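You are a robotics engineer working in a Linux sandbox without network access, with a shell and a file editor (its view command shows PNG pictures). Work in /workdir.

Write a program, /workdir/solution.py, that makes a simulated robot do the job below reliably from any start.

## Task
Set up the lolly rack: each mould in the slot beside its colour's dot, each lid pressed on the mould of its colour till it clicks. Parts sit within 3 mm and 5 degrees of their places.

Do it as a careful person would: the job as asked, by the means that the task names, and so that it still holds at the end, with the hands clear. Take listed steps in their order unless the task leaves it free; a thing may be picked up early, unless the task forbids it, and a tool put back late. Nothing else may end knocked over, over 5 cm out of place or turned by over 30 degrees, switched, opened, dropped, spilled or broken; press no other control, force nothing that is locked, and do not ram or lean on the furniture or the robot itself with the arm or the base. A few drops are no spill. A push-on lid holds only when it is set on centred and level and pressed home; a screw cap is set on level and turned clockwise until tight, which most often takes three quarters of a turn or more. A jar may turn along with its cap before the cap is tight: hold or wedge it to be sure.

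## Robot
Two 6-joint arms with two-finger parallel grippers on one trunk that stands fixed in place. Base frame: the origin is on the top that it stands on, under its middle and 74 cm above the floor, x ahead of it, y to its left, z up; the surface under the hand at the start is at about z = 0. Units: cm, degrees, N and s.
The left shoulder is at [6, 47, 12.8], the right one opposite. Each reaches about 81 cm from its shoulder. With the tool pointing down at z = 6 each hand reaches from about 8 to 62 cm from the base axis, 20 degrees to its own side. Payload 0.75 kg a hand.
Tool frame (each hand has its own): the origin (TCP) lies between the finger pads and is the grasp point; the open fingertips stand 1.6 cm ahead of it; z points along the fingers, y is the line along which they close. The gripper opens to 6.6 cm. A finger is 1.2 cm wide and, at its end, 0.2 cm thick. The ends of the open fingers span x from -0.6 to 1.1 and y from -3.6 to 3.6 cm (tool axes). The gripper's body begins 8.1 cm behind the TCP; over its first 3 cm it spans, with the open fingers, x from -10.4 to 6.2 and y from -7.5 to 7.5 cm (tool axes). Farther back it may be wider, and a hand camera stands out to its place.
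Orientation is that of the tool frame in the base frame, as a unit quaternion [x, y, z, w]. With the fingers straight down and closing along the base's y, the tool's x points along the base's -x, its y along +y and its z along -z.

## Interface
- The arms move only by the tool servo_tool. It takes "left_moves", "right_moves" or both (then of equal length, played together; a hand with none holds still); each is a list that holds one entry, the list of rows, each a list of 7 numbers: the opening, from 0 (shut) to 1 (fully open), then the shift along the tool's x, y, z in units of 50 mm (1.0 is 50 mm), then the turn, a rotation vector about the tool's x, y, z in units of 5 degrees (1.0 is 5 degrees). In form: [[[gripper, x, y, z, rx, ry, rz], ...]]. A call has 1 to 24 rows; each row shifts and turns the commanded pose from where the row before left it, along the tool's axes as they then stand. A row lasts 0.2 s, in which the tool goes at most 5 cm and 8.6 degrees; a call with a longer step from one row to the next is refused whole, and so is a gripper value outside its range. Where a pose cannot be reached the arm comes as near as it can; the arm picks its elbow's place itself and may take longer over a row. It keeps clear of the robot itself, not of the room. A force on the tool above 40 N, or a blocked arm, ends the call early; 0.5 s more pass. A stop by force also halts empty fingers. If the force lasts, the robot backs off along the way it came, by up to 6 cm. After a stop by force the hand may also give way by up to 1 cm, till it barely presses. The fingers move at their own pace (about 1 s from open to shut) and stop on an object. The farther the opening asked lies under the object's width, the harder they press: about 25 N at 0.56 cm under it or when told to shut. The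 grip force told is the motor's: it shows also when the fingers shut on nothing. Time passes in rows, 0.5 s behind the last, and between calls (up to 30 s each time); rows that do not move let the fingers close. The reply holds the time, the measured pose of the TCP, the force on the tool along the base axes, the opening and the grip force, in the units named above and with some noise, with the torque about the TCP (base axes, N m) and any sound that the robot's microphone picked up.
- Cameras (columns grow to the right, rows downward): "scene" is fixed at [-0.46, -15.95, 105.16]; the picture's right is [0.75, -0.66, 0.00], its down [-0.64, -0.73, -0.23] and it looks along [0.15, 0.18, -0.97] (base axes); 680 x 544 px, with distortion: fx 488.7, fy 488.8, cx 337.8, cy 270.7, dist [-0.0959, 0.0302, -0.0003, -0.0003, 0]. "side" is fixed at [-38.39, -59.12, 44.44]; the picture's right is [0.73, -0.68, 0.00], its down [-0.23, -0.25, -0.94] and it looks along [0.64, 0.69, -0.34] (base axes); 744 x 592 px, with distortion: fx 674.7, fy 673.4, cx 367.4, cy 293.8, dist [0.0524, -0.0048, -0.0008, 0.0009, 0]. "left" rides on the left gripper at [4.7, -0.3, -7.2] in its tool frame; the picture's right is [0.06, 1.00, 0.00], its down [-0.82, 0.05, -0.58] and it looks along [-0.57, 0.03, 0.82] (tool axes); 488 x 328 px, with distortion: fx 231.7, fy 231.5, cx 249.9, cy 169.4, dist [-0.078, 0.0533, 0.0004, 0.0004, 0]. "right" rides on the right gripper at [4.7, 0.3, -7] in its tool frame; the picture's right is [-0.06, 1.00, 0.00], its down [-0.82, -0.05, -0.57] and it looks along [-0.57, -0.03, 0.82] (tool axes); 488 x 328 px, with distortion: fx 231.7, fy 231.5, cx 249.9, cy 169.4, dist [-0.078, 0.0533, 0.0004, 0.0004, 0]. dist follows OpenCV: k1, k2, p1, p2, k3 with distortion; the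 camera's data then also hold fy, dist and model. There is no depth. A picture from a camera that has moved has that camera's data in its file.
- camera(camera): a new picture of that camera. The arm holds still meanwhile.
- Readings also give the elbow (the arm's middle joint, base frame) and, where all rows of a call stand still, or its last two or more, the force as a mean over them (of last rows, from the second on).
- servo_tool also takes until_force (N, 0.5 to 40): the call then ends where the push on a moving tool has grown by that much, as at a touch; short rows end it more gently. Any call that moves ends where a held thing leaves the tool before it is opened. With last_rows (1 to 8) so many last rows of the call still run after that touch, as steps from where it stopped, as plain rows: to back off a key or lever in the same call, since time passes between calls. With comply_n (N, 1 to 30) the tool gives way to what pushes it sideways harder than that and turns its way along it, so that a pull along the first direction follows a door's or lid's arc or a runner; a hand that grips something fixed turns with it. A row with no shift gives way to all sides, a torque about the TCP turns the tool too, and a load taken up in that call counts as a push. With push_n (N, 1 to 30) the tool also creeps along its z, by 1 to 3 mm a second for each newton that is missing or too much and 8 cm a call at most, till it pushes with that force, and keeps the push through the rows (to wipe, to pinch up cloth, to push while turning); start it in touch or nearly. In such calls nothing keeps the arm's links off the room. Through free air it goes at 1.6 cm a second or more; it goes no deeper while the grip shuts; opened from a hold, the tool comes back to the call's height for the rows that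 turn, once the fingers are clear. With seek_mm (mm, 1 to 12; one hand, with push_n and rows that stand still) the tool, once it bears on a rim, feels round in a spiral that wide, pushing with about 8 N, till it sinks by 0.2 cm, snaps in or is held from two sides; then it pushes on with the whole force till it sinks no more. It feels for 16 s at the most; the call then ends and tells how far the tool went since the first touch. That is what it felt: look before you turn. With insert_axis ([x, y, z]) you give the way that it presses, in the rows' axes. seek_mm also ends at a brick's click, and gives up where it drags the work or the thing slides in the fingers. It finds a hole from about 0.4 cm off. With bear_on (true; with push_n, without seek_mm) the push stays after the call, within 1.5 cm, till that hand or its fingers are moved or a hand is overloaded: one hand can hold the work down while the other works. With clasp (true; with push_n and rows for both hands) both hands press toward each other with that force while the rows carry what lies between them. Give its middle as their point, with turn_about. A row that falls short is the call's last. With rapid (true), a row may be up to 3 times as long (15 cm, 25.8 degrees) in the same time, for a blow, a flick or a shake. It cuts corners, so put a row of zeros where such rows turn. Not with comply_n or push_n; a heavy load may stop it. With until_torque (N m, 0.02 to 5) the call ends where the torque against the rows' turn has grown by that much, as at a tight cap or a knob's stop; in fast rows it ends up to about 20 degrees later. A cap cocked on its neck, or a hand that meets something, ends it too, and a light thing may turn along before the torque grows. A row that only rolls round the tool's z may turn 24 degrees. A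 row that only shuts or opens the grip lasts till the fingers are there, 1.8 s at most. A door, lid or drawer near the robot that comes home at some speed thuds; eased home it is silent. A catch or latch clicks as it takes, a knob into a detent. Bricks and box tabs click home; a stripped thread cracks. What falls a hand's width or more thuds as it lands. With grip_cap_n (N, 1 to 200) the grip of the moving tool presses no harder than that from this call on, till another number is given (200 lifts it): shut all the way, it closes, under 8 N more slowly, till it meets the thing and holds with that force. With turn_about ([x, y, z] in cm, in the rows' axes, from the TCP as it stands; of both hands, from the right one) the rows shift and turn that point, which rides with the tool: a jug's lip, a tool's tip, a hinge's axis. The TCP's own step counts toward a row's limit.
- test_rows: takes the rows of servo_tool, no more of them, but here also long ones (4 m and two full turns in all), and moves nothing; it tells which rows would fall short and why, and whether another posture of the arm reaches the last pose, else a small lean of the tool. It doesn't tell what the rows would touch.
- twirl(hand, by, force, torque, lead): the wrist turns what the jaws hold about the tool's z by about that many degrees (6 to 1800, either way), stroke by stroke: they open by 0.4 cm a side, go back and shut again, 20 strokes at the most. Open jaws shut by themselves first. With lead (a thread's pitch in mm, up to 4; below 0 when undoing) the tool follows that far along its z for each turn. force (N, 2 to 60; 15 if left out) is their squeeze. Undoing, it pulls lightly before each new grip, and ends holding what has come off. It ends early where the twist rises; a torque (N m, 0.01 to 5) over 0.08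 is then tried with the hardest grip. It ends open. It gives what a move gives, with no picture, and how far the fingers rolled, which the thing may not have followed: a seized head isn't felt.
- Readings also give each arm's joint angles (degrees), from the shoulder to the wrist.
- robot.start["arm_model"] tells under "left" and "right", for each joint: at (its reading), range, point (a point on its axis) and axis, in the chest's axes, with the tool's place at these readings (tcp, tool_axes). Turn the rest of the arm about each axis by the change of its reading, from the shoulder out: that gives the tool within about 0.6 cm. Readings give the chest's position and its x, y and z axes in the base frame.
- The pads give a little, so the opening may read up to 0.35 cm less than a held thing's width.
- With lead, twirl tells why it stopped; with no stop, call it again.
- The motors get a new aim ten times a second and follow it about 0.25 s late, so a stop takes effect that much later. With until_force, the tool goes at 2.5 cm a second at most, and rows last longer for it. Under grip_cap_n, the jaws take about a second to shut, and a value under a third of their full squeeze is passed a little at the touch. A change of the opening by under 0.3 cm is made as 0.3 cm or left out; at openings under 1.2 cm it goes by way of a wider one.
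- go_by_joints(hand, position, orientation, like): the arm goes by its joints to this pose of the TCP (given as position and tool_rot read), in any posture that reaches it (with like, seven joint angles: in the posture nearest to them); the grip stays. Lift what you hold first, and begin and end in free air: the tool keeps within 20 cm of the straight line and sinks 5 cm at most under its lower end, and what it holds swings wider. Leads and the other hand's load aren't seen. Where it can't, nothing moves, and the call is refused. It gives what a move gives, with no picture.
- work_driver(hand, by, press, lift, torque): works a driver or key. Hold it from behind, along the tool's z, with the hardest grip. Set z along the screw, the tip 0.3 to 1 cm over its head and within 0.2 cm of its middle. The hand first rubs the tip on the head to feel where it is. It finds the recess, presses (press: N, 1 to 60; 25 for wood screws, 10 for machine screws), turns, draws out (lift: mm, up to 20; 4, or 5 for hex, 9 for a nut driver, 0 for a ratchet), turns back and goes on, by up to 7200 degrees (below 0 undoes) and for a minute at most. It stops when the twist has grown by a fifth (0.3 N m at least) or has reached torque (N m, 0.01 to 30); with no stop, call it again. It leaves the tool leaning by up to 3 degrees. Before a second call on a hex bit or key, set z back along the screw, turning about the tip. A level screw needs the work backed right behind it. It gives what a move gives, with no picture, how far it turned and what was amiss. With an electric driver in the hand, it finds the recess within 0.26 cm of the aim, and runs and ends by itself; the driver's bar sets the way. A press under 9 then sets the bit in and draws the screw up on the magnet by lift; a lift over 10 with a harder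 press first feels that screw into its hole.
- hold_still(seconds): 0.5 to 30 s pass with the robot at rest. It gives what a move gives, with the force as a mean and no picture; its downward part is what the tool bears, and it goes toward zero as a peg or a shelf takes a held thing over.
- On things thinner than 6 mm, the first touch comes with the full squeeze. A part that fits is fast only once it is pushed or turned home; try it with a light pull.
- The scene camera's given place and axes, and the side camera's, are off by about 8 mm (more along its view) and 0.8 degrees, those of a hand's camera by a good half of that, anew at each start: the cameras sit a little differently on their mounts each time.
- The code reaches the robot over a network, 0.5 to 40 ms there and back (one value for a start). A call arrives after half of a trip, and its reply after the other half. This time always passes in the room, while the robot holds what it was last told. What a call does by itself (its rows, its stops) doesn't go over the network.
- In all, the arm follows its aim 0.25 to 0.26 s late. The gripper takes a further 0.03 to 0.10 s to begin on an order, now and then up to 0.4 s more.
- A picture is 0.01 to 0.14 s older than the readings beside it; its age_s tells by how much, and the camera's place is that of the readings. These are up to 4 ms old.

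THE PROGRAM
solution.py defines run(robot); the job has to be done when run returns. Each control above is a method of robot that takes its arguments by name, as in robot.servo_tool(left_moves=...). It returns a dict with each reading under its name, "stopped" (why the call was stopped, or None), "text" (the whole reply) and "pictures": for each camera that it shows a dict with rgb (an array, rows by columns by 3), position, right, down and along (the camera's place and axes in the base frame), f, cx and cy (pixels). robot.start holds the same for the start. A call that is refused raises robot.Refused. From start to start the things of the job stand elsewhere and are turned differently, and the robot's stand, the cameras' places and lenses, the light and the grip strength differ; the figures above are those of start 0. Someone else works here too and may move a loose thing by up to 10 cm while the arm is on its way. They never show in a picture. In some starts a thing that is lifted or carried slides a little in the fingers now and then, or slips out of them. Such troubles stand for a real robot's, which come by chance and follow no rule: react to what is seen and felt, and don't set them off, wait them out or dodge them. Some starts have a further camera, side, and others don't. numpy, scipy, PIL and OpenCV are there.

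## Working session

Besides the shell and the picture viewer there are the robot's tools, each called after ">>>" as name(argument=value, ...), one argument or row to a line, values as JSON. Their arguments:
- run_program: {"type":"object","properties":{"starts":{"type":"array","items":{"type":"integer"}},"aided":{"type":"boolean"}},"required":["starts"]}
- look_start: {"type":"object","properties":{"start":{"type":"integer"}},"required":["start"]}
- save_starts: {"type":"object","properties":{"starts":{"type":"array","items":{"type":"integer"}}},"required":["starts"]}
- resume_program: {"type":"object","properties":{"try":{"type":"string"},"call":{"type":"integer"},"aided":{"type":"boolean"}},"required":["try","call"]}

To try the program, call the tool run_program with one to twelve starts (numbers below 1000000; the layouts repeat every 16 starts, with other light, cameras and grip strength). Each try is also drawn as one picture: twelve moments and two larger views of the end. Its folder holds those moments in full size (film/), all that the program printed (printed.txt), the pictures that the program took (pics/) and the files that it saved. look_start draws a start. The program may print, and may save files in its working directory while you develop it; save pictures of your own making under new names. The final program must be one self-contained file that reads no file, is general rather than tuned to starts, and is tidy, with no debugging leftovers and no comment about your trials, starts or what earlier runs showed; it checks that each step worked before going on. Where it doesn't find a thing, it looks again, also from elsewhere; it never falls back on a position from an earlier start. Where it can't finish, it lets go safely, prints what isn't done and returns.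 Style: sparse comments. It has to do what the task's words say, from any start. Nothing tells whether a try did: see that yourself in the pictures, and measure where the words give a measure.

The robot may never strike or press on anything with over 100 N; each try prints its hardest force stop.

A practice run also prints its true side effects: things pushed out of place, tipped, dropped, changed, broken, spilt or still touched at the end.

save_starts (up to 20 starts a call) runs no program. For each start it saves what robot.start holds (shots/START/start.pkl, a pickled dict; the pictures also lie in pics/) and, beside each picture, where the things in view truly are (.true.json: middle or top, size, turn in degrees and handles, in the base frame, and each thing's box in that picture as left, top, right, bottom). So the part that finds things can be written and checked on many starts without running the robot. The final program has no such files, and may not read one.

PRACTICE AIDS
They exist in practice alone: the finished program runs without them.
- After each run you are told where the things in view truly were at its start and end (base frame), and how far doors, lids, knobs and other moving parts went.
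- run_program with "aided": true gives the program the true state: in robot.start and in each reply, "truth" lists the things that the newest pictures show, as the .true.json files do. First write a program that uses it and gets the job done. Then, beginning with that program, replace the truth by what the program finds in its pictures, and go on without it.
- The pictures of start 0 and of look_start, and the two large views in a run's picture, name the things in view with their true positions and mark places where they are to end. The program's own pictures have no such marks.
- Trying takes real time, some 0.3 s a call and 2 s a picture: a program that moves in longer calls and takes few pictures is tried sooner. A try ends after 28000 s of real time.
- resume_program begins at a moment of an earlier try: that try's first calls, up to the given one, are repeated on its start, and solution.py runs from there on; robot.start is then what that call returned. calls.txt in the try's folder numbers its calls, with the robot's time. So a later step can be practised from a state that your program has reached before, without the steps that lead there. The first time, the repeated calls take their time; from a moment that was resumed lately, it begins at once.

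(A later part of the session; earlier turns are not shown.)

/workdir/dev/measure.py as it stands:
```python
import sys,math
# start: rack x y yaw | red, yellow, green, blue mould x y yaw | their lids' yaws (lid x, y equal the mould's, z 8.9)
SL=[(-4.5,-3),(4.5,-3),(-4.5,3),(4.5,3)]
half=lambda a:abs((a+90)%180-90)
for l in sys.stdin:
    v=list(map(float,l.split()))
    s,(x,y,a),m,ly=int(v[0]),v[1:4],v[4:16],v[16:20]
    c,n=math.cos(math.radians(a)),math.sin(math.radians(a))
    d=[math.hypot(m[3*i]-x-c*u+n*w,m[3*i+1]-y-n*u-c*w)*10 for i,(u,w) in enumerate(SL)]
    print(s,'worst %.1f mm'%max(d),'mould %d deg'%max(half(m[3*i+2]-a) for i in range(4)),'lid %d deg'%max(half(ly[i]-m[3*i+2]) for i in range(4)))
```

View /workdir/runs/035_start404/film.png

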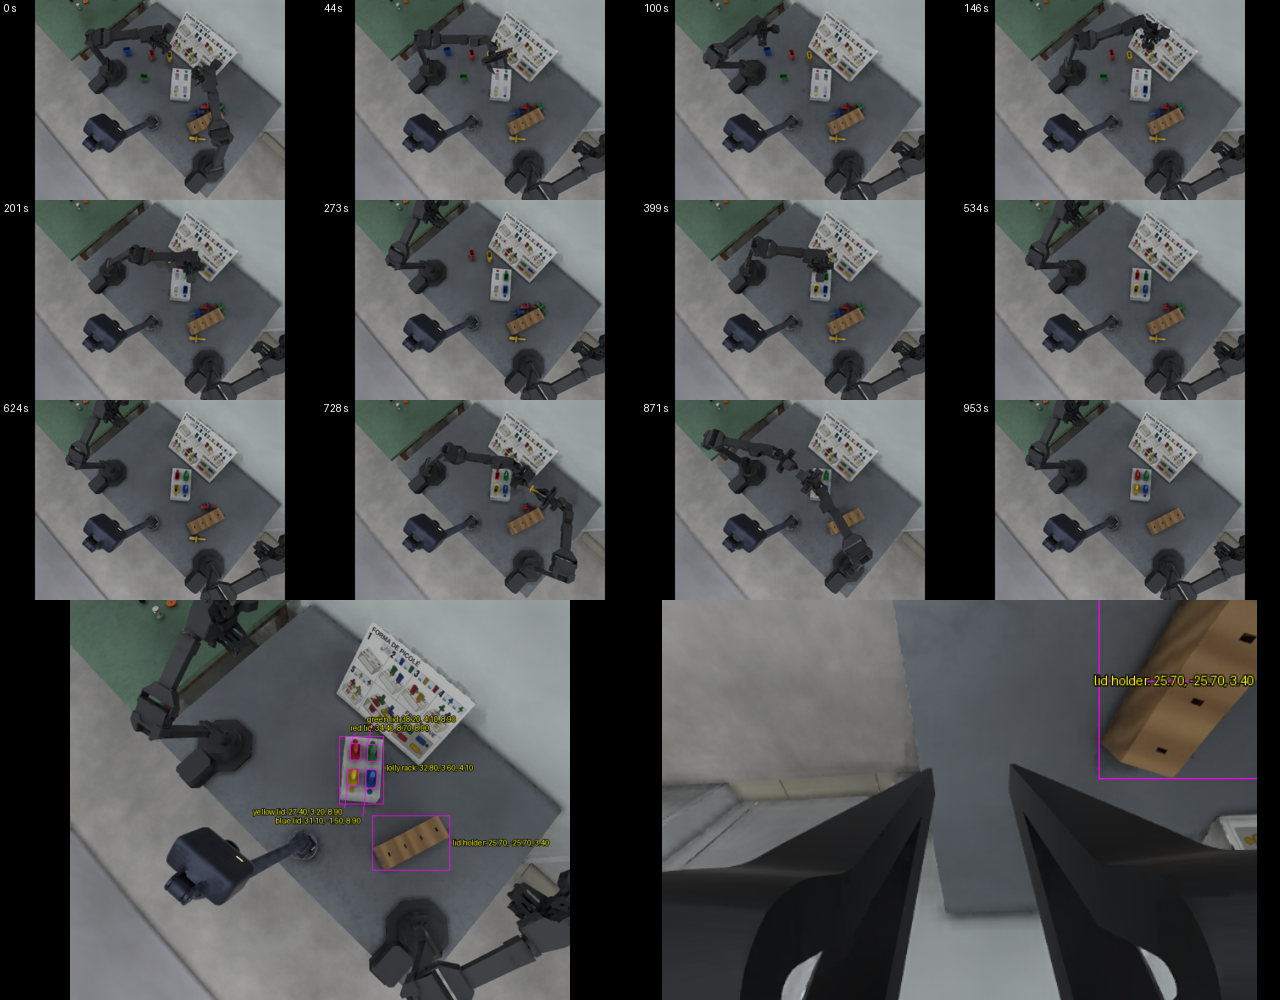

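>>> run_program(
  starts=[412,413,414,415,420,422,423,425,428,429,430,431],
)

```text
start 412: the program ran to its end; ended at 772 s after 495 calls; force stops 0; side effects: none; picture: runs/036_start412/film.png
truly, at the start (base frame, cm): lolly rack middle [26.9, -11.0, 4.1], turned 128.0 degrees; red mould middle [50.4, 21.5, 4.4], turned -174.0 degrees; yellow mould middle [22.0, 8.3, 4.4], turned -92.0 degrees; green mould middle [29.6, 22.0, 4.4], turned -53.0 degrees; blue mould middle [19.7, 35.5, 4.4], turned 108.0 degrees; red lid middle [38.6, -33.1, 6.5], turned 80.0 degrees; yellow lid middle [17.0, -31.3, 1.8], turned 176.0 degrees; green lid middle [48.6, -40.8, 1.8], turned 136.0 degrees; blue lid middle [30.7, -46.3, 1.8], turned 78.0 degrees; lid holder middle [33.9, -38.4, 3.4], turned -92.0 degrees
truly, at the end (base frame, cm): lolly rack middle [26.9, -10.8, 4.1], turned 128.0 degrees; red mould middle [32.1, -12.4, 5.0], turned 128.0 degrees; yellow mould middle [26.5, -5.4, 5.0], turned -52.0 degrees; green mould middle [27.4, -16.1, 5.0], turned 128.0 degrees; blue mould middle [21.8, -9.1, 5.0], turned -52.0 degrees; red lid middle [32.1, -12.4, 8.9], turned 128.0 degrees; yellow lid middle [26.5, -5.4, 8.9], turned 129.0 degrees; green lid middle [27.4, -16.1, 8.9], turned 128.0 degrees; blue lid middle [21.8, -9.1, 8.9], turned 129.0 degrees; lid holder middle [33.9, -38.4, 3.4], turned -92.0 degrees
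The blue mould is in place.
The green mould is in place.
The yellow mould is in place.
The red mould is in place.
The blue lid is in place.
The green lid is in place.
The yellow lid is in place.
The red lid is in place.
The rack is set up.

start 413: the program ran to its end; ended at 715 s after 469 calls; force stops 0; side effects: none; picture: runs/036_start413/film.png
truly, at the start (base frame, cm): lolly rack middle [18.4, -1.1, 4.1], turned 74.0 degrees; red mould middle [36.7, 39.7, 4.4], turned -38.0 degrees; yellow mould middle [23.6, 25.7, 4.4], turned 145.0 degrees; green mould middle [15.6, 16.8, 4.4], turned 158.0 degrees; blue mould middle [25.2, 34.4, 4.4], turned -109.0 degrees; red lid middle [34.8, -36.3, 1.8], turned -109.0 degrees; yellow lid middle [11.9, -27.7, 1.8], turned -179.0 degrees; green lid middle [45.6, -23.2, 1.8], turned -171.0 degrees; blue lid middle [25.9, -35.3, 1.8], turned 52.0 degrees; leaflet middle [51.3, 6.1, 13.3], turned -90.0 degrees; lid holder middle [32.3, -27.9, 3.4], turned -104.0 degrees
truly, at the end (base frame, cm): lolly rack middle [18.4, -1.1, 4.1], turned 74.0 degrees; red mould middle [20.0, -6.1, 5.0], turned -106.0 degrees; yellow mould middle [22.5, 2.5, 5.0], turned 74.0 degrees; green mould middle [14.3, -4.7, 5.0], turned 74.0 degrees; blue mould middle [16.7, 4.1, 5.0], turned -106.0 degrees; red lid middle [20.0, -6.1, 8.9], turned -106.0 degrees; yellow lid middle [22.5, 2.5, 8.9], turned 74.0 degrees; green lid middle [14.3, -4.7, 8.9], turned -106.0 degrees; blue lid middle [16.7, 4.1, 8.9], turned 74.0 degrees; lid holder middle [32.3, -27.9, 3.4], turned -104.0 degrees
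The blue mould is in place.
The green mould is in place.
The yellow mould is in place.
The red mould is in place.
The blue lid is in place.
The green lid is in place.
The yellow lid is in place.
The red lid is in place.
The rack is set up.

start 414: the program ran to its end; ended at 795 s after 514 calls; force stops 0; side effects: none; picture: runs/036_start414/film.png
truly, at the start (base frame, cm): lolly rack middle [24.7, -15.4, 4.1], turned -178.0 degrees; red mould middle [43.2, 23.7, 4.4], turned 91.0 degrees; yellow mould middle [42.4, 6.5, 4.4], turned -157.0 degrees; green mould middle [15.4, 18.9, 4.4], turned 7.0 degrees; blue mould middle [17.1, 34.7, 4.4], turned -155.0 degrees; red lid middle [37.1, -37.0, 1.8], turned 45.0 degrees; yellow lid middle [19.3, -29.5, 1.8], turned -133.0 degrees; green lid middle [46.9, -37.8, 1.8], turned 88.0 degrees; blue lid middle [29.3, -48.7, 6.7], turned 151.0 degrees; lid holder middle [34.7, -45.1, 3.4], turned -99.0 degrees; leaflet middle [59.7, -2.4, 13.3], turned -83.0 degrees
truly, at the end (base frame, cm): lolly rack middle [24.7, -15.3, 4.1], turned -177.0 degrees; red mould middle [29.0, -12.1, 5.0], turned 3.0 degrees; yellow mould middle [20.0, -12.5, 5.0], turned -177.0 degrees; green mould middle [29.4, -18.1, 5.0], turned 2.0 degrees; blue mould middle [20.4, -18.6, 5.0], turned -177.0 degrees; red lid middle [29.0, -12.1, 8.9], turned 3.0 degrees; yellow lid middle [20.0, -12.5, 8.9], turned 3.0 degrees; green lid middle [29.4, -18.1, 8.9], turned 3.0 degrees; blue lid middle [20.4, -18.6, 8.9], turned -178.0 degrees; lid holder middle [34.7, -45.1, 3.4], turned -99.0 degrees
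The blue mould is in place.
The green mould is in place.
The yellow mould is in place.
The red mould is in place.
The blue lid is in place.
The green lid is in place.
The yellow lid is in place.
The red lid is in place.
The rack is set up.

start 415: the program ran to its end; ended at 911 s after 605 calls; force stops 0; side effects: none; picture: runs/036_start415/film.png
truly, at the start (base frame, cm): lolly rack middle [25.9, -7.5, 4.1], turned -50.0 degrees; red mould middle [35.5, 29.3, 4.4], turned -78.0 degrees; yellow mould middle [34.7, 8.5, 4.4], turned 170.0 degrees; green mould middle [13.7, 12.4, 4.4], turned -119.0 degrees; blue mould middle [14.4, 32.1, 4.4], turned 69.0 degrees; red lid middle [37.2, -33.5, 1.8], turned 86.0 degrees; yellow lid middle [19.9, -34.6, 1.8], turned -176.0 degrees; green lid middle [47.5, -36.9, 1.8], turned 162.0 degrees; blue lid middle [29.5, -43.0, 6.8], turned -102.0 degrees; lid holder middle [32.5, -43.6, 3.4], turned -102.0 degrees; leaflet middle [54.0, -2.8, 13.3], turned -97.0 degrees
truly, at the end (base frame, cm): lolly rack middle [25.9, -7.5, 4.1], turned -50.0 degrees; red mould middle [20.7, -5.8, 5.0], turned -50.0 degrees; yellow mould middle [26.6, -12.8, 5.0], turned 130.0 degrees; green mould middle [25.3, -2.0, 5.0], turned -50.0 degrees; blue mould middle [31.1, -8.9, 5.0], turned -50.0 degrees; red lid middle [20.7, -5.8, 8.9], turned 130.0 degrees; yellow lid middle [26.6, -12.8, 8.9], turned -51.0 degrees; green lid middle [25.3, -2.0, 8.9], turned 130.0 degrees; blue lid middle [31.1, -8.9, 8.9], turned -50.0 degrees; lid holder middle [32.5, -43.6, 3.4], turned -102.0 degrees
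The blue mould is in place.
The green mould is in place.
The yellow mould is in place.
The red mould is in place.
The blue lid is in place.
The green lid is in place.
The yellow lid is in place.
The red lid is in place.
The rack is set up.

start 420: the program ran to its end; ended at 1340 s after 859 calls; force stops 0; side effects: none; picture: runs/036_start420/film.png
truly, at the start (base frame, cm): lolly rack middle [32.8, 3.6, 4.1], turned -141.0 degrees; red mould middle [35.0, 33.7, 4.4], turned -118.0 degrees; yellow mould middle [42.6, 23.5, 4.4], turned 52.0 degrees; green mould middle [18.7, 25.3, 4.4], turned 129.0 degrees; blue mould middle [24.8, 49.0, 4.4], turned -40.0 degrees; red lid middle [35.5, -21.1, 1.8], turned -137.0 degrees; yellow lid middle [13.7, -29.6, 1.8], turned -142.0 degrees; green lid middle [41.4, -28.4, 1.8], turned 170.0 degrees; blue lid middle [26.9, -18.0, 1.8], turned 55.0 degrees; lid holder middle [25.7, -25.7, 3.4], turned -110.0 degrees; leaflet middle [59.9, 10.8, 13.3], turned -90.0 degrees
truly, at the end (base frame, cm): lolly rack middle [32.3, 4.5, 4.1], turned -137.0 degrees; red mould middle [33.5, 9.9, 5.0], turned 43.0 degrees; yellow mould middle [27.0, 3.7, 5.0], turned -137.0 degrees; green mould middle [37.6, 5.3, 5.0], turned -137.0 degrees; blue mould middle [31.0, -0.8, 5.0], turned 43.0 degrees; red lid middle [33.5, 9.9, 8.9], turned 43.0 degrees; yellow lid middle [27.0, 3.7, 8.9], turned 43.0 degrees; green lid middle [37.6, 5.3, 8.9], turned 43.0 degrees; blue lid middle [31.0, -0.8, 8.9], turned 43.0 degrees; lid holder middle [25.7, -25.7, 3.4], turned -110.0 degrees
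The blue mould is in place.
The green mould is in place.
The yellow mould is in place.
The red mould is in place.
The blue lid is in place.
The green lid is in place.
The yellow lid is in place.
Setback with the red lid: it does not line up with its seat.
Setback with the red lid: it does not go home.
Setback with the red lid: it does not go home.
The red lid is in place.
The rack is set up.

start 422: the program ran to its end; ended at 1187 s after 777 calls; force stops 0; side effects: none; picture: runs/036_start422/film.png
truly, at the start (base frame, cm): lolly rack middle [21.0, -6.9, 4.1], turned 8.0 degrees; red mould middle [34.6, 39.8, 4.4], turned -38.0 degrees; yellow mould middle [46.0, 10.8, 4.4], turned -87.0 degrees; green mould middle [23.0, 10.5, 4.4], turned -61.0 degrees; blue mould middle [33.2, 16.4, 4.4], turned -94.0 degrees; red lid middle [30.2, -35.8, 1.8], turned -101.0 degrees; yellow lid middle [14.3, -20.5, 1.8], turned -49.0 degrees; green lid middle [39.7, -33.6, 1.8], turned -35.0 degrees; blue lid middle [24.7, -19.5, 1.8], turned 49.0 degrees; lid holder middle [27.8, -28.7, 3.4], turned -78.0 degrees; leaflet middle [62.8, -4.5, 13.3], turned -90.0 degrees
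truly, at the end (base frame, cm): lolly rack middle [20.9, -6.6, 4.1], turned 8.0 degrees; red mould middle [16.8, -10.1, 5.0], turned -172.0 degrees; yellow mould middle [25.8, -8.9, 5.0], turned -172.0 degrees; green mould middle [16.0, -4.3, 5.0], turned -172.0 degrees; blue mould middle [24.9, -2.9, 5.0], turned 8.0 degrees; red lid middle [16.8, -10.1, 8.9], turned 8.0 degrees; yellow lid middle [25.8, -8.9, 8.9], turned -171.0 degrees; green lid middle [16.0, -4.3, 8.9], turned -172.0 degrees; blue lid middle [24.9, -2.9, 8.9], turned -172.0 degrees; lid holder middle [27.8, -28.7, 3.4], turned -78.0 degrees
Setback with the blue mould: the left arm was stopped: stopped in row 6 (left hand): the held thing left the tool; the commanded pose is now the measured one.
The blue mould is in place.
The green mould is in place.
The yellow mould is in place.
The red mould is in place.
The blue lid is in place.
There is no way to bring the green lid home for now.
Setback with the yellow lid: it does not go home.
The yellow lid is in place.
The red lid is in place.
The green lid is in place.
The rack is set up.

start 423: the program ran to its end; ended at 713 s after 466 calls; force stops 0; side effects: none; picture: runs/036_start423/film.png
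truly, at the start (base frame, cm): lolly rack middle [25.5, 6.8, 4.1], turned -102.0 degrees; red mould middle [42.0, 27.6, 4.4], turned -79.0 degrees; yellow mould middle [35.5, 34.0, 4.4], turned -104.0 degrees; green mould middle [30.0, 26.0, 4.4], turned -161.0 degrees; blue mould middle [20.4, 34.4, 4.4], turned -49.0 degrees; red lid middle [42.6, -16.4, 1.8], turned -122.0 degrees; yellow lid middle [22.9, -18.7, 1.8], turned 115.0 degrees; green lid middle [46.5, -7.3, 1.8], turned -120.0 degrees; blue lid middle [30.7, -19.3, 1.8], turned 85.0 degrees; lid holder middle [37.9, -25.9, 3.4], turned -82.0 degrees; leaflet middle [60.3, 8.5, 13.3], turned -82.0 degrees
truly, at the end (base frame, cm): lolly rack middle [25.5, 6.9, 4.1], turned -102.0 degrees; red mould middle [23.6, 12.0, 5.0], turned -102.0 degrees; yellow mould middle [21.6, 3.3, 5.0], turned -102.0 degrees; green mould middle [29.5, 10.7, 5.0], turned 78.0 degrees; blue mould middle [27.5, 1.8, 5.0], turned -102.0 degrees; red lid middle [23.6, 12.0, 8.9], turned 78.0 degrees; yellow lid middle [21.6, 3.3, 8.9], turned 78.0 degrees; green lid middle [29.5, 10.7, 8.9], turned 77.0 degrees; blue lid middle [27.5, 1.8, 8.9], turned 78.0 degrees; lid holder middle [37.9, -25.9, 3.4], turned -82.0 degrees
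The blue mould is in place.
The green mould is in place.
The yellow mould is in place.
The red mould is in place.
There is no way to bring the blue lid home for now.
The green lid is in place.
The yellow lid is in place.
The red lid is in place.
The blue lid is in place.
The rack is set up.

start 425: the program ran to its end; ended at 736 s after 471 calls; force stops 0; side effects: none; picture: runs/036_start425/film.png
truly, at the start (base frame, cm): lolly rack middle [25.6, 17.6, 4.1], turned -15.0 degrees; red mould middle [52.4, 37.6, 4.4], turned 139.0 degrees; yellow mould middle [26.8, 33.7, 4.4], turned 30.0 degrees; green mould middle [16.1, 31.2, 4.4], turned 140.0 degrees; blue mould middle [32.1, 54.2, 4.4], turned -108.0 degrees; red lid middle [23.9, -8.0, 1.8], turned 26.0 degrees; yellow lid middle [25.1, -35.8, 1.8], turned -90.0 degrees; green lid middle [38.9, -25.0, 6.7], turned -139.0 degrees; blue lid middle [19.0, -20.5, 1.8], turned -89.0 degrees; lid holder middle [26.6, -26.3, 3.4], turned -62.0 degrees; leaflet middle [58.4, 4.1, 13.3], turned -100.0 degrees
truly, at the end (base frame, cm): lolly rack middle [25.6, 17.6, 4.1], turned -15.0 degrees; red mould middle [20.4, 15.9, 5.0], turned 165.0 degrees; yellow mould middle [29.3, 13.5, 5.0], turned -15.0 degrees; green mould middle [22.2, 21.7, 5.0], turned 165.0 degrees; blue mould middle [30.8, 19.2, 5.0], turned 165.0 degrees; red lid middle [20.4, 15.9, 8.9], turned -15.0 degrees; yellow lid middle [29.3, 13.5, 8.9], turned -15.0 degrees; green lid middle [22.2, 21.7, 8.9], turned 165.0 degrees; blue lid middle [30.8, 19.2, 8.9], turned 165.0 degrees; lid holder middle [26.6, -26.3, 3.4], turned -62.0 degrees
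The blue mould is in place.
Setback with the green mould: the left arm was stopped: stopped in row 5 (left hand): the held thing left the tool; the commanded pose is now the measured one.
The green mould is in place.
The yellow mould is in place.
The red mould is in place.
The blue lid is in place.
The green lid is in place.
The yellow lid is in place.
The red lid is in place.
The rack is set up.

start 428: the program ran to its end; ended at 785 s after 503 calls; force stops 0; side effects: none; picture: runs/036_start428/film.png
truly, at the start (base frame, cm): lolly rack middle [26.9, -11.0, 4.1], turned 128.0 degrees; red mould middle [50.4, 21.5, 4.4], turned -174.0 degrees; yellow mould middle [22.0, 8.3, 4.4], turned -92.0 degrees; green mould middle [29.6, 22.0, 4.4], turned -53.0 degrees; blue mould middle [19.7, 35.5, 4.4], turned 108.0 degrees; red lid middle [38.6, -33.1, 6.5], turned 80.0 degrees; yellow lid middle [17.0, -31.3, 1.8], turned 176.0 degrees; green lid middle [48.6, -40.8, 1.8], turned 136.0 degrees; blue lid middle [30.7, -46.3, 1.8], turned 78.0 degrees; lid holder middle [33.9, -38.4, 3.4], turned -92.0 degrees; leaflet middle [59.1, -3.6, 13.3], turned -92.0 degrees
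truly, at the end (base frame, cm): lolly rack middle [26.9, -10.9, 4.1], turned 128.0 degrees; red mould middle [32.1, -12.7, 5.0], turned 128.0 degrees; yellow mould middle [26.4, -5.5, 5.0], turned -52.0 degrees; green mould middle [27.3, -16.3, 5.0], turned -52.0 degrees; blue mould middle [21.8, -9.2, 5.0], turned -52.0 degrees; red lid middle [32.1, -12.7, 8.9], turned 128.0 degrees; yellow lid middle [26.4, -5.5, 8.9], turned 129.0 degrees; green lid middle [27.3, -16.3, 8.9], turned 128.0 degrees; blue lid middle [21.8, -9.2, 8.9], turned 128.0 degrees; lid holder middle [33.9, -38.5, 3.4], turned -92.0 degrees
The blue mould is in place.
The green mould is in place.
The yellow mould is in place.
The red mould is in place.
The blue lid is in place.
The green lid is in place.
The yellow lid is in place.
The red lid is in place.
The rack is set up.

start 429: the program ran to its end; ended at 671 s after 429 calls; force stops 0; side effects: none; picture: runs/036_start429/film.png
truly, at the start (base frame, cm): lolly rack middle [18.4, -1.1, 4.1], turned 74.0 degrees; red mould middle [36.7, 39.7, 4.4], turned -38.0 degrees; yellow mould middle [23.6, 25.7, 4.4], turned 145.0 degrees; green mould middle [15.6, 16.8, 4.4], turned 158.0 degrees; blue mould middle [25.2, 34.4, 4.4], turned -109.0 degrees; red lid middle [34.8, -36.3, 1.8], turned -109.0 degrees; yellow lid middle [11.9, -27.6, 1.8], turned -179.0 degrees; green lid middle [45.6, -23.2, 1.8], turned -171.0 degrees; blue lid middle [25.9, -35.3, 1.8], turned 52.0 degrees; leaflet middle [51.3, 6.1, 13.3], turned -90.0 degrees; lid holder middle [32.3, -27.9, 3.4], turned -104.0 degrees
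truly, at the end (base frame, cm): lolly rack middle [18.4, -1.0, 4.1], turned 74.0 degrees; red mould middle [20.0, -6.1, 5.0], turned -106.0 degrees; yellow mould middle [22.5, 2.4, 5.0], turned 74.0 degrees; green mould middle [14.2, -4.6, 5.0], turned 74.0 degrees; blue mould middle [16.7, 4.2, 5.0], turned -106.0 degrees; red lid middle [20.0, -6.1, 8.9], turned -106.0 degrees; yellow lid middle [22.5, 2.4, 8.9], turned 75.0 degrees; green lid middle [14.2, -4.6, 8.9], turned -106.0 degrees; blue lid middle [16.7, 4.2, 8.9], turned 74.0 degrees; lid holder middle [32.3, -27.9, 3.4], turned -104.0 degrees
The blue mould is in place.
The green mould is in place.
The yellow mould is in place.
The red mould is in place.
The blue lid is in place.
The green lid is in place.
The yellow lid is in place.
The red lid is in place.
The rack is set up.

start 430: the program ran to its end; ended at 765 s after 478 calls; force stops 0; side effects: none; picture: runs/036_start430/film.png
truly, at the start (base frame, cm): lolly rack middle [24.7, -15.4, 4.1], turned -178.0 degrees; red mould middle [43.2, 23.7, 4.4], turned 91.0 degrees; yellow mould middle [42.4, 6.5, 4.4], turned -157.0 degrees; green mould middle [15.4, 18.9, 4.4], turned 7.0 degrees; blue mould middle [17.1, 34.7, 4.4], turned -155.0 degrees; red lid middle [37.1, -37.0, 1.8], turned 45.0 degrees; yellow lid middle [19.3, -29.5, 1.8], turned -133.0 degrees; green lid middle [46.9, -37.8, 1.8], turned 88.0 degrees; blue lid middle [29.4, -48.7, 6.7], turned 151.0 degrees; lid holder middle [34.7, -45.1, 3.4], turned -99.0 degrees
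truly, at the end (base frame, cm): lolly rack middle [24.7, -15.2, 4.1], turned -177.0 degrees; red mould middle [28.9, -12.0, 5.0], turned 3.0 degrees; yellow mould middle [20.0, -12.4, 5.0], turned -177.0 degrees; green mould middle [29.2, -18.0, 5.0], turned 4.0 degrees; blue mould middle [20.2, -18.5, 5.0], turned -177.0 degrees; red lid middle [28.9, -12.0, 8.9], turned 2.0 degrees; yellow lid middle [20.0, -12.4, 8.9], turned 3.0 degrees; green lid middle [29.2, -18.0, 8.9], turned 2.0 degrees; blue lid middle [20.2, -18.5, 8.9], turned -177.0 degrees; lid holder middle [34.7, -45.1, 3.4], turned -99.0 degrees
The blue mould is in place.
The green mould is in place.
The yellow mould is in place.
The red mould is in place.
The blue lid is in place.
The green lid is in place.
The yellow lid is in place.
The red lid is in place.
The rack is set up.

start 431: the program ran to its end; ended at 794 s after 524 calls; force stops 0; side effects: none; picture: runs/036_start431/film.png
truly, at the start (base frame, cm): lolly rack middle [25.9, -7.5, 4.1], turned -50.0 degrees; red mould middle [35.5, 29.3, 4.4], turned -78.0 degrees; yellow mould middle [34.7, 8.5, 4.4], turned 170.0 degrees; green mould middle [13.7, 12.4, 4.4], turned -119.0 degrees; blue mould middle [14.4, 32.1, 4.4], turned 69.0 degrees; red lid middle [37.1, -33.5, 1.8], turned 86.0 degrees; yellow lid middle [19.9, -34.6, 1.8], turned -176.0 degrees; green lid middle [47.4, -36.9, 1.8], turned 162.0 degrees; blue lid middle [29.5, -43.0, 6.8], turned -102.0 degrees; leaflet middle [54.0, -2.8, 13.3], turned -97.0 degrees; lid holder middle [32.5, -43.6, 3.4], turned -102.0 degrees
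truly, at the end (base frame, cm): lolly rack middle [25.9, -7.5, 4.1], turned -50.0 degrees; red mould middle [20.7, -5.8, 5.0], turned -50.0 degrees; yellow mould middle [26.3, -12.8, 5.0], turned -50.0 degrees; green mould middle [25.3, -2.1, 5.0], turned -50.0 degrees; blue mould middle [31.0, -8.9, 5.0], turned -50.0 degrees; red lid middle [20.7, -5.8, 8.9], turned 130.0 degrees; yellow lid middle [26.3, -12.8, 8.9], turned -50.0 degrees; green lid middle [25.3, -2.1, 8.9], turned 130.0 degrees; blue lid middle [31.0, -8.9, 8.9], turned -50.0 degrees; lid holder middle [32.5, -43.6, 3.4], turned -102.0 degrees
The blue mould is in place.
The green mould is in place.
Setback with the yellow mould: the right arm was stopped: stopped in row 7 (right hand): the held thing left the tool; the commanded pose is now the measured one.
The yellow mould is in place.
The red mould is in place.
The blue lid is in place.
The green lid is in place.
The yellow lid is in place.
The red lid is in place.
The rack is set up.
```

```bash
cd /workdir && cmp solution.py runs/036_start420/solution.py && cmp solution.py runs/035_start400/solution.py && echo same && python3 dev/measure.py <<'E'
412 26.9 -10.8 128 32.1 -12.4 128 26.5 -5.4 -52 27.4 -16.1 128 21.8 -9.1 -52 128 129 128 129
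413 18.4 -1.1 74 20.0 -6.1 -106 22.5 2.5 74 14.3 -4.7 74 16.7 4.1 -106 -106 74 -106 74
414 24.7 -15.3 -177 29.0 -12.1 3 20.0 -12.5 -177 29.4 -18.1 2 20.4 -18.6 -177 3 3 3 -178
415 25.9 -7.5 -50 20.7 -5.8 -50 26.6 -12.8 130 25.3 -2.0 -50 31.1 -8.9 -50 130 -51 130 -50
420 32.3 4.5 -137 33.5 9.9 43 27.0 3.7 -137 37.6 5.3 -137 31.0 -0.8 43 43 43 43 43
422 20.9 -6.6 8 16.8 -10.1 -172 25.8 -8.9 -172 16.0 -4.3 -172 24.9 -2.9 8 8 -171 -172 -172
423 25.5 6.9 -102 23.6 12.0 -102 21.6 3.3 -102 29.5 10.7 78 27.5 1.8 -102 78 78 77 78
425 25.6 17.6 -15 20.4 15.9 165 29.3 13.5 -15 22.2 21.7 165 30.8 19.2 165 -15 -15 165 165
428 26.9 -10.9 128 32.1 -12.7 128 26.4 -5.5 -52 27.3 -16.3 -52 21.8 -9.2 -52 128 129 128 128
429 18.4 -1.0 74 20.0 -6.1 -106 22.5 2.4 74 14.2 -4.6 74 16.7 4.2 -106 -106 75 -106 74
430 24.7 -15.2 -177 28.9 -12.0 3 20.0 -12.4 -177 29.2 -18.0 4 20.2 -18.5 -177 2 3 2 -177
431 25.9 -7.5 -50 20.7 -5.8 -50 26.3 -12.8 -50 25.3 -2.1 -50 31.0 -8.9 -50 130 -50 130 -50
E
grep -c "left the tool" runs/03[56]_start*/printed.txt | grep -v ":0"; grep -h -E "Setback|no way|While" runs/03[56]_start*/printed.txt | sed 's/.*: it /it /; s/.*left the tool.*/left the tool/' | sort | uniq -c; grep -L "rack is set up" runs/03[56]_start*/printed.txt
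```

```text
same
412 worst 1.3 mm mould 0 deg lid 1 deg
413 worst 1.6 mm mould 0 deg lid 0 deg
414 worst 0.8 mm mould 1 deg lid 1 deg
415 worst 1.8 mm mould 0 deg lid 1 deg
420 worst 1.4 mm mould 0 deg lid 0 deg
422 worst 1.1 mm mould 0 deg lid 1 deg
423 worst 1.8 mm mould 0 deg lid 1 deg
425 worst 1.7 mm mould 0 deg lid 0 deg
428 worst 1.2 mm mould 0 deg lid 1 deg
429 worst 1.3 mm mould 0 deg lid 1 deg
430 worst 1.8 mm mould 1 deg lid 2 deg
431 worst 2.1 mm mould 0 deg lid 0 deg
runs/035_start404/printed.txt:2
runs/035_start408/printed.txt:1
runs/036_start422/printed.txt:1
runs/036_start425/printed.txt:1
runs/036_start431/printed.txt:1
      2 There is no way to bring the blue lid home for now.
      1 There is no way to bring the green lid home for now.
      3 it does not go home.
      2 it does not line up with its seat.
      1 it was lost from sight.
      6 left the tool
```

View /workdir/runs/036_start420/film.png

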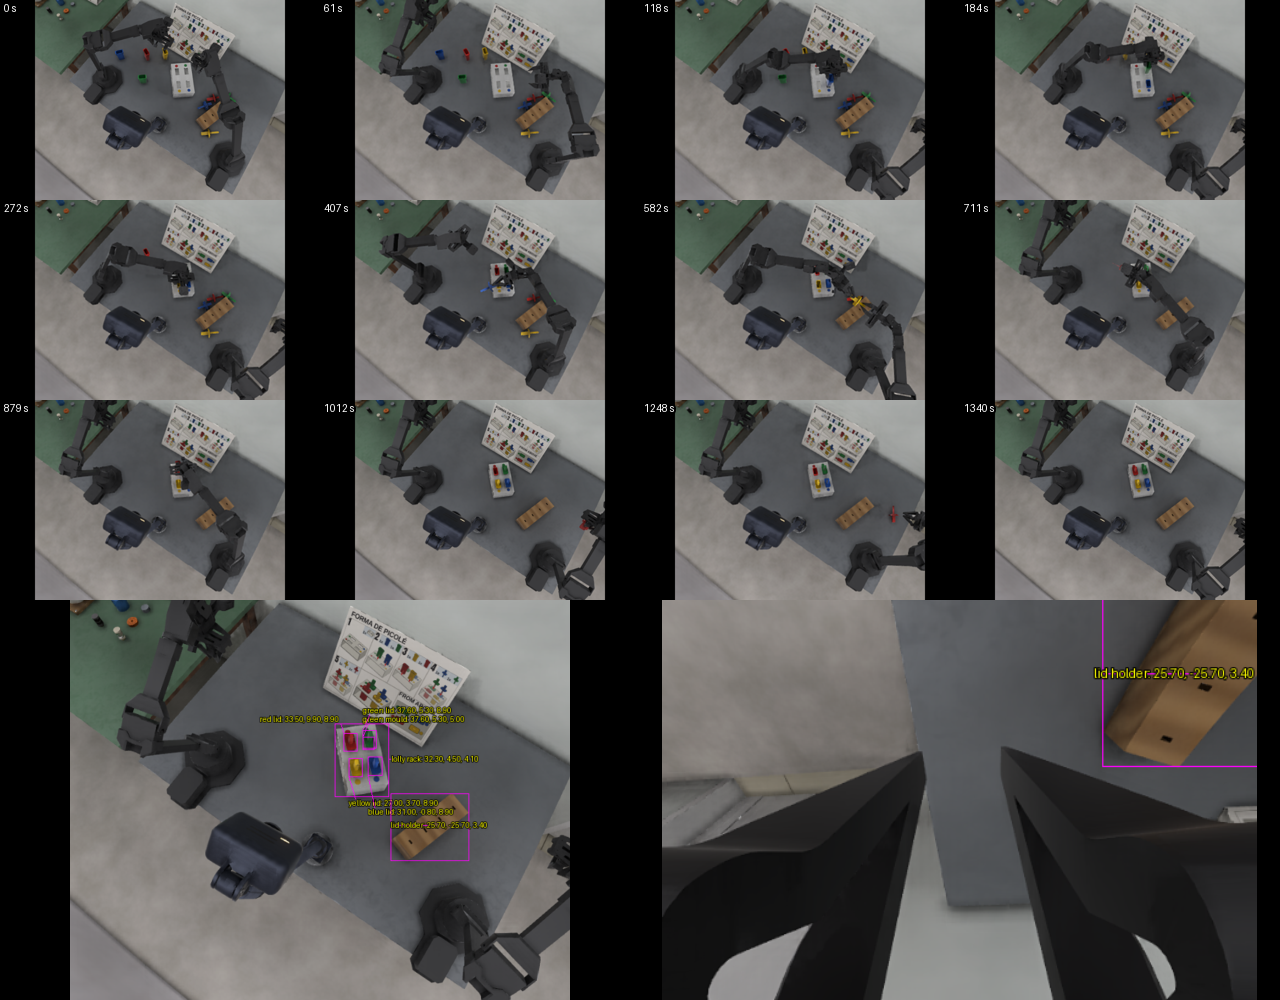

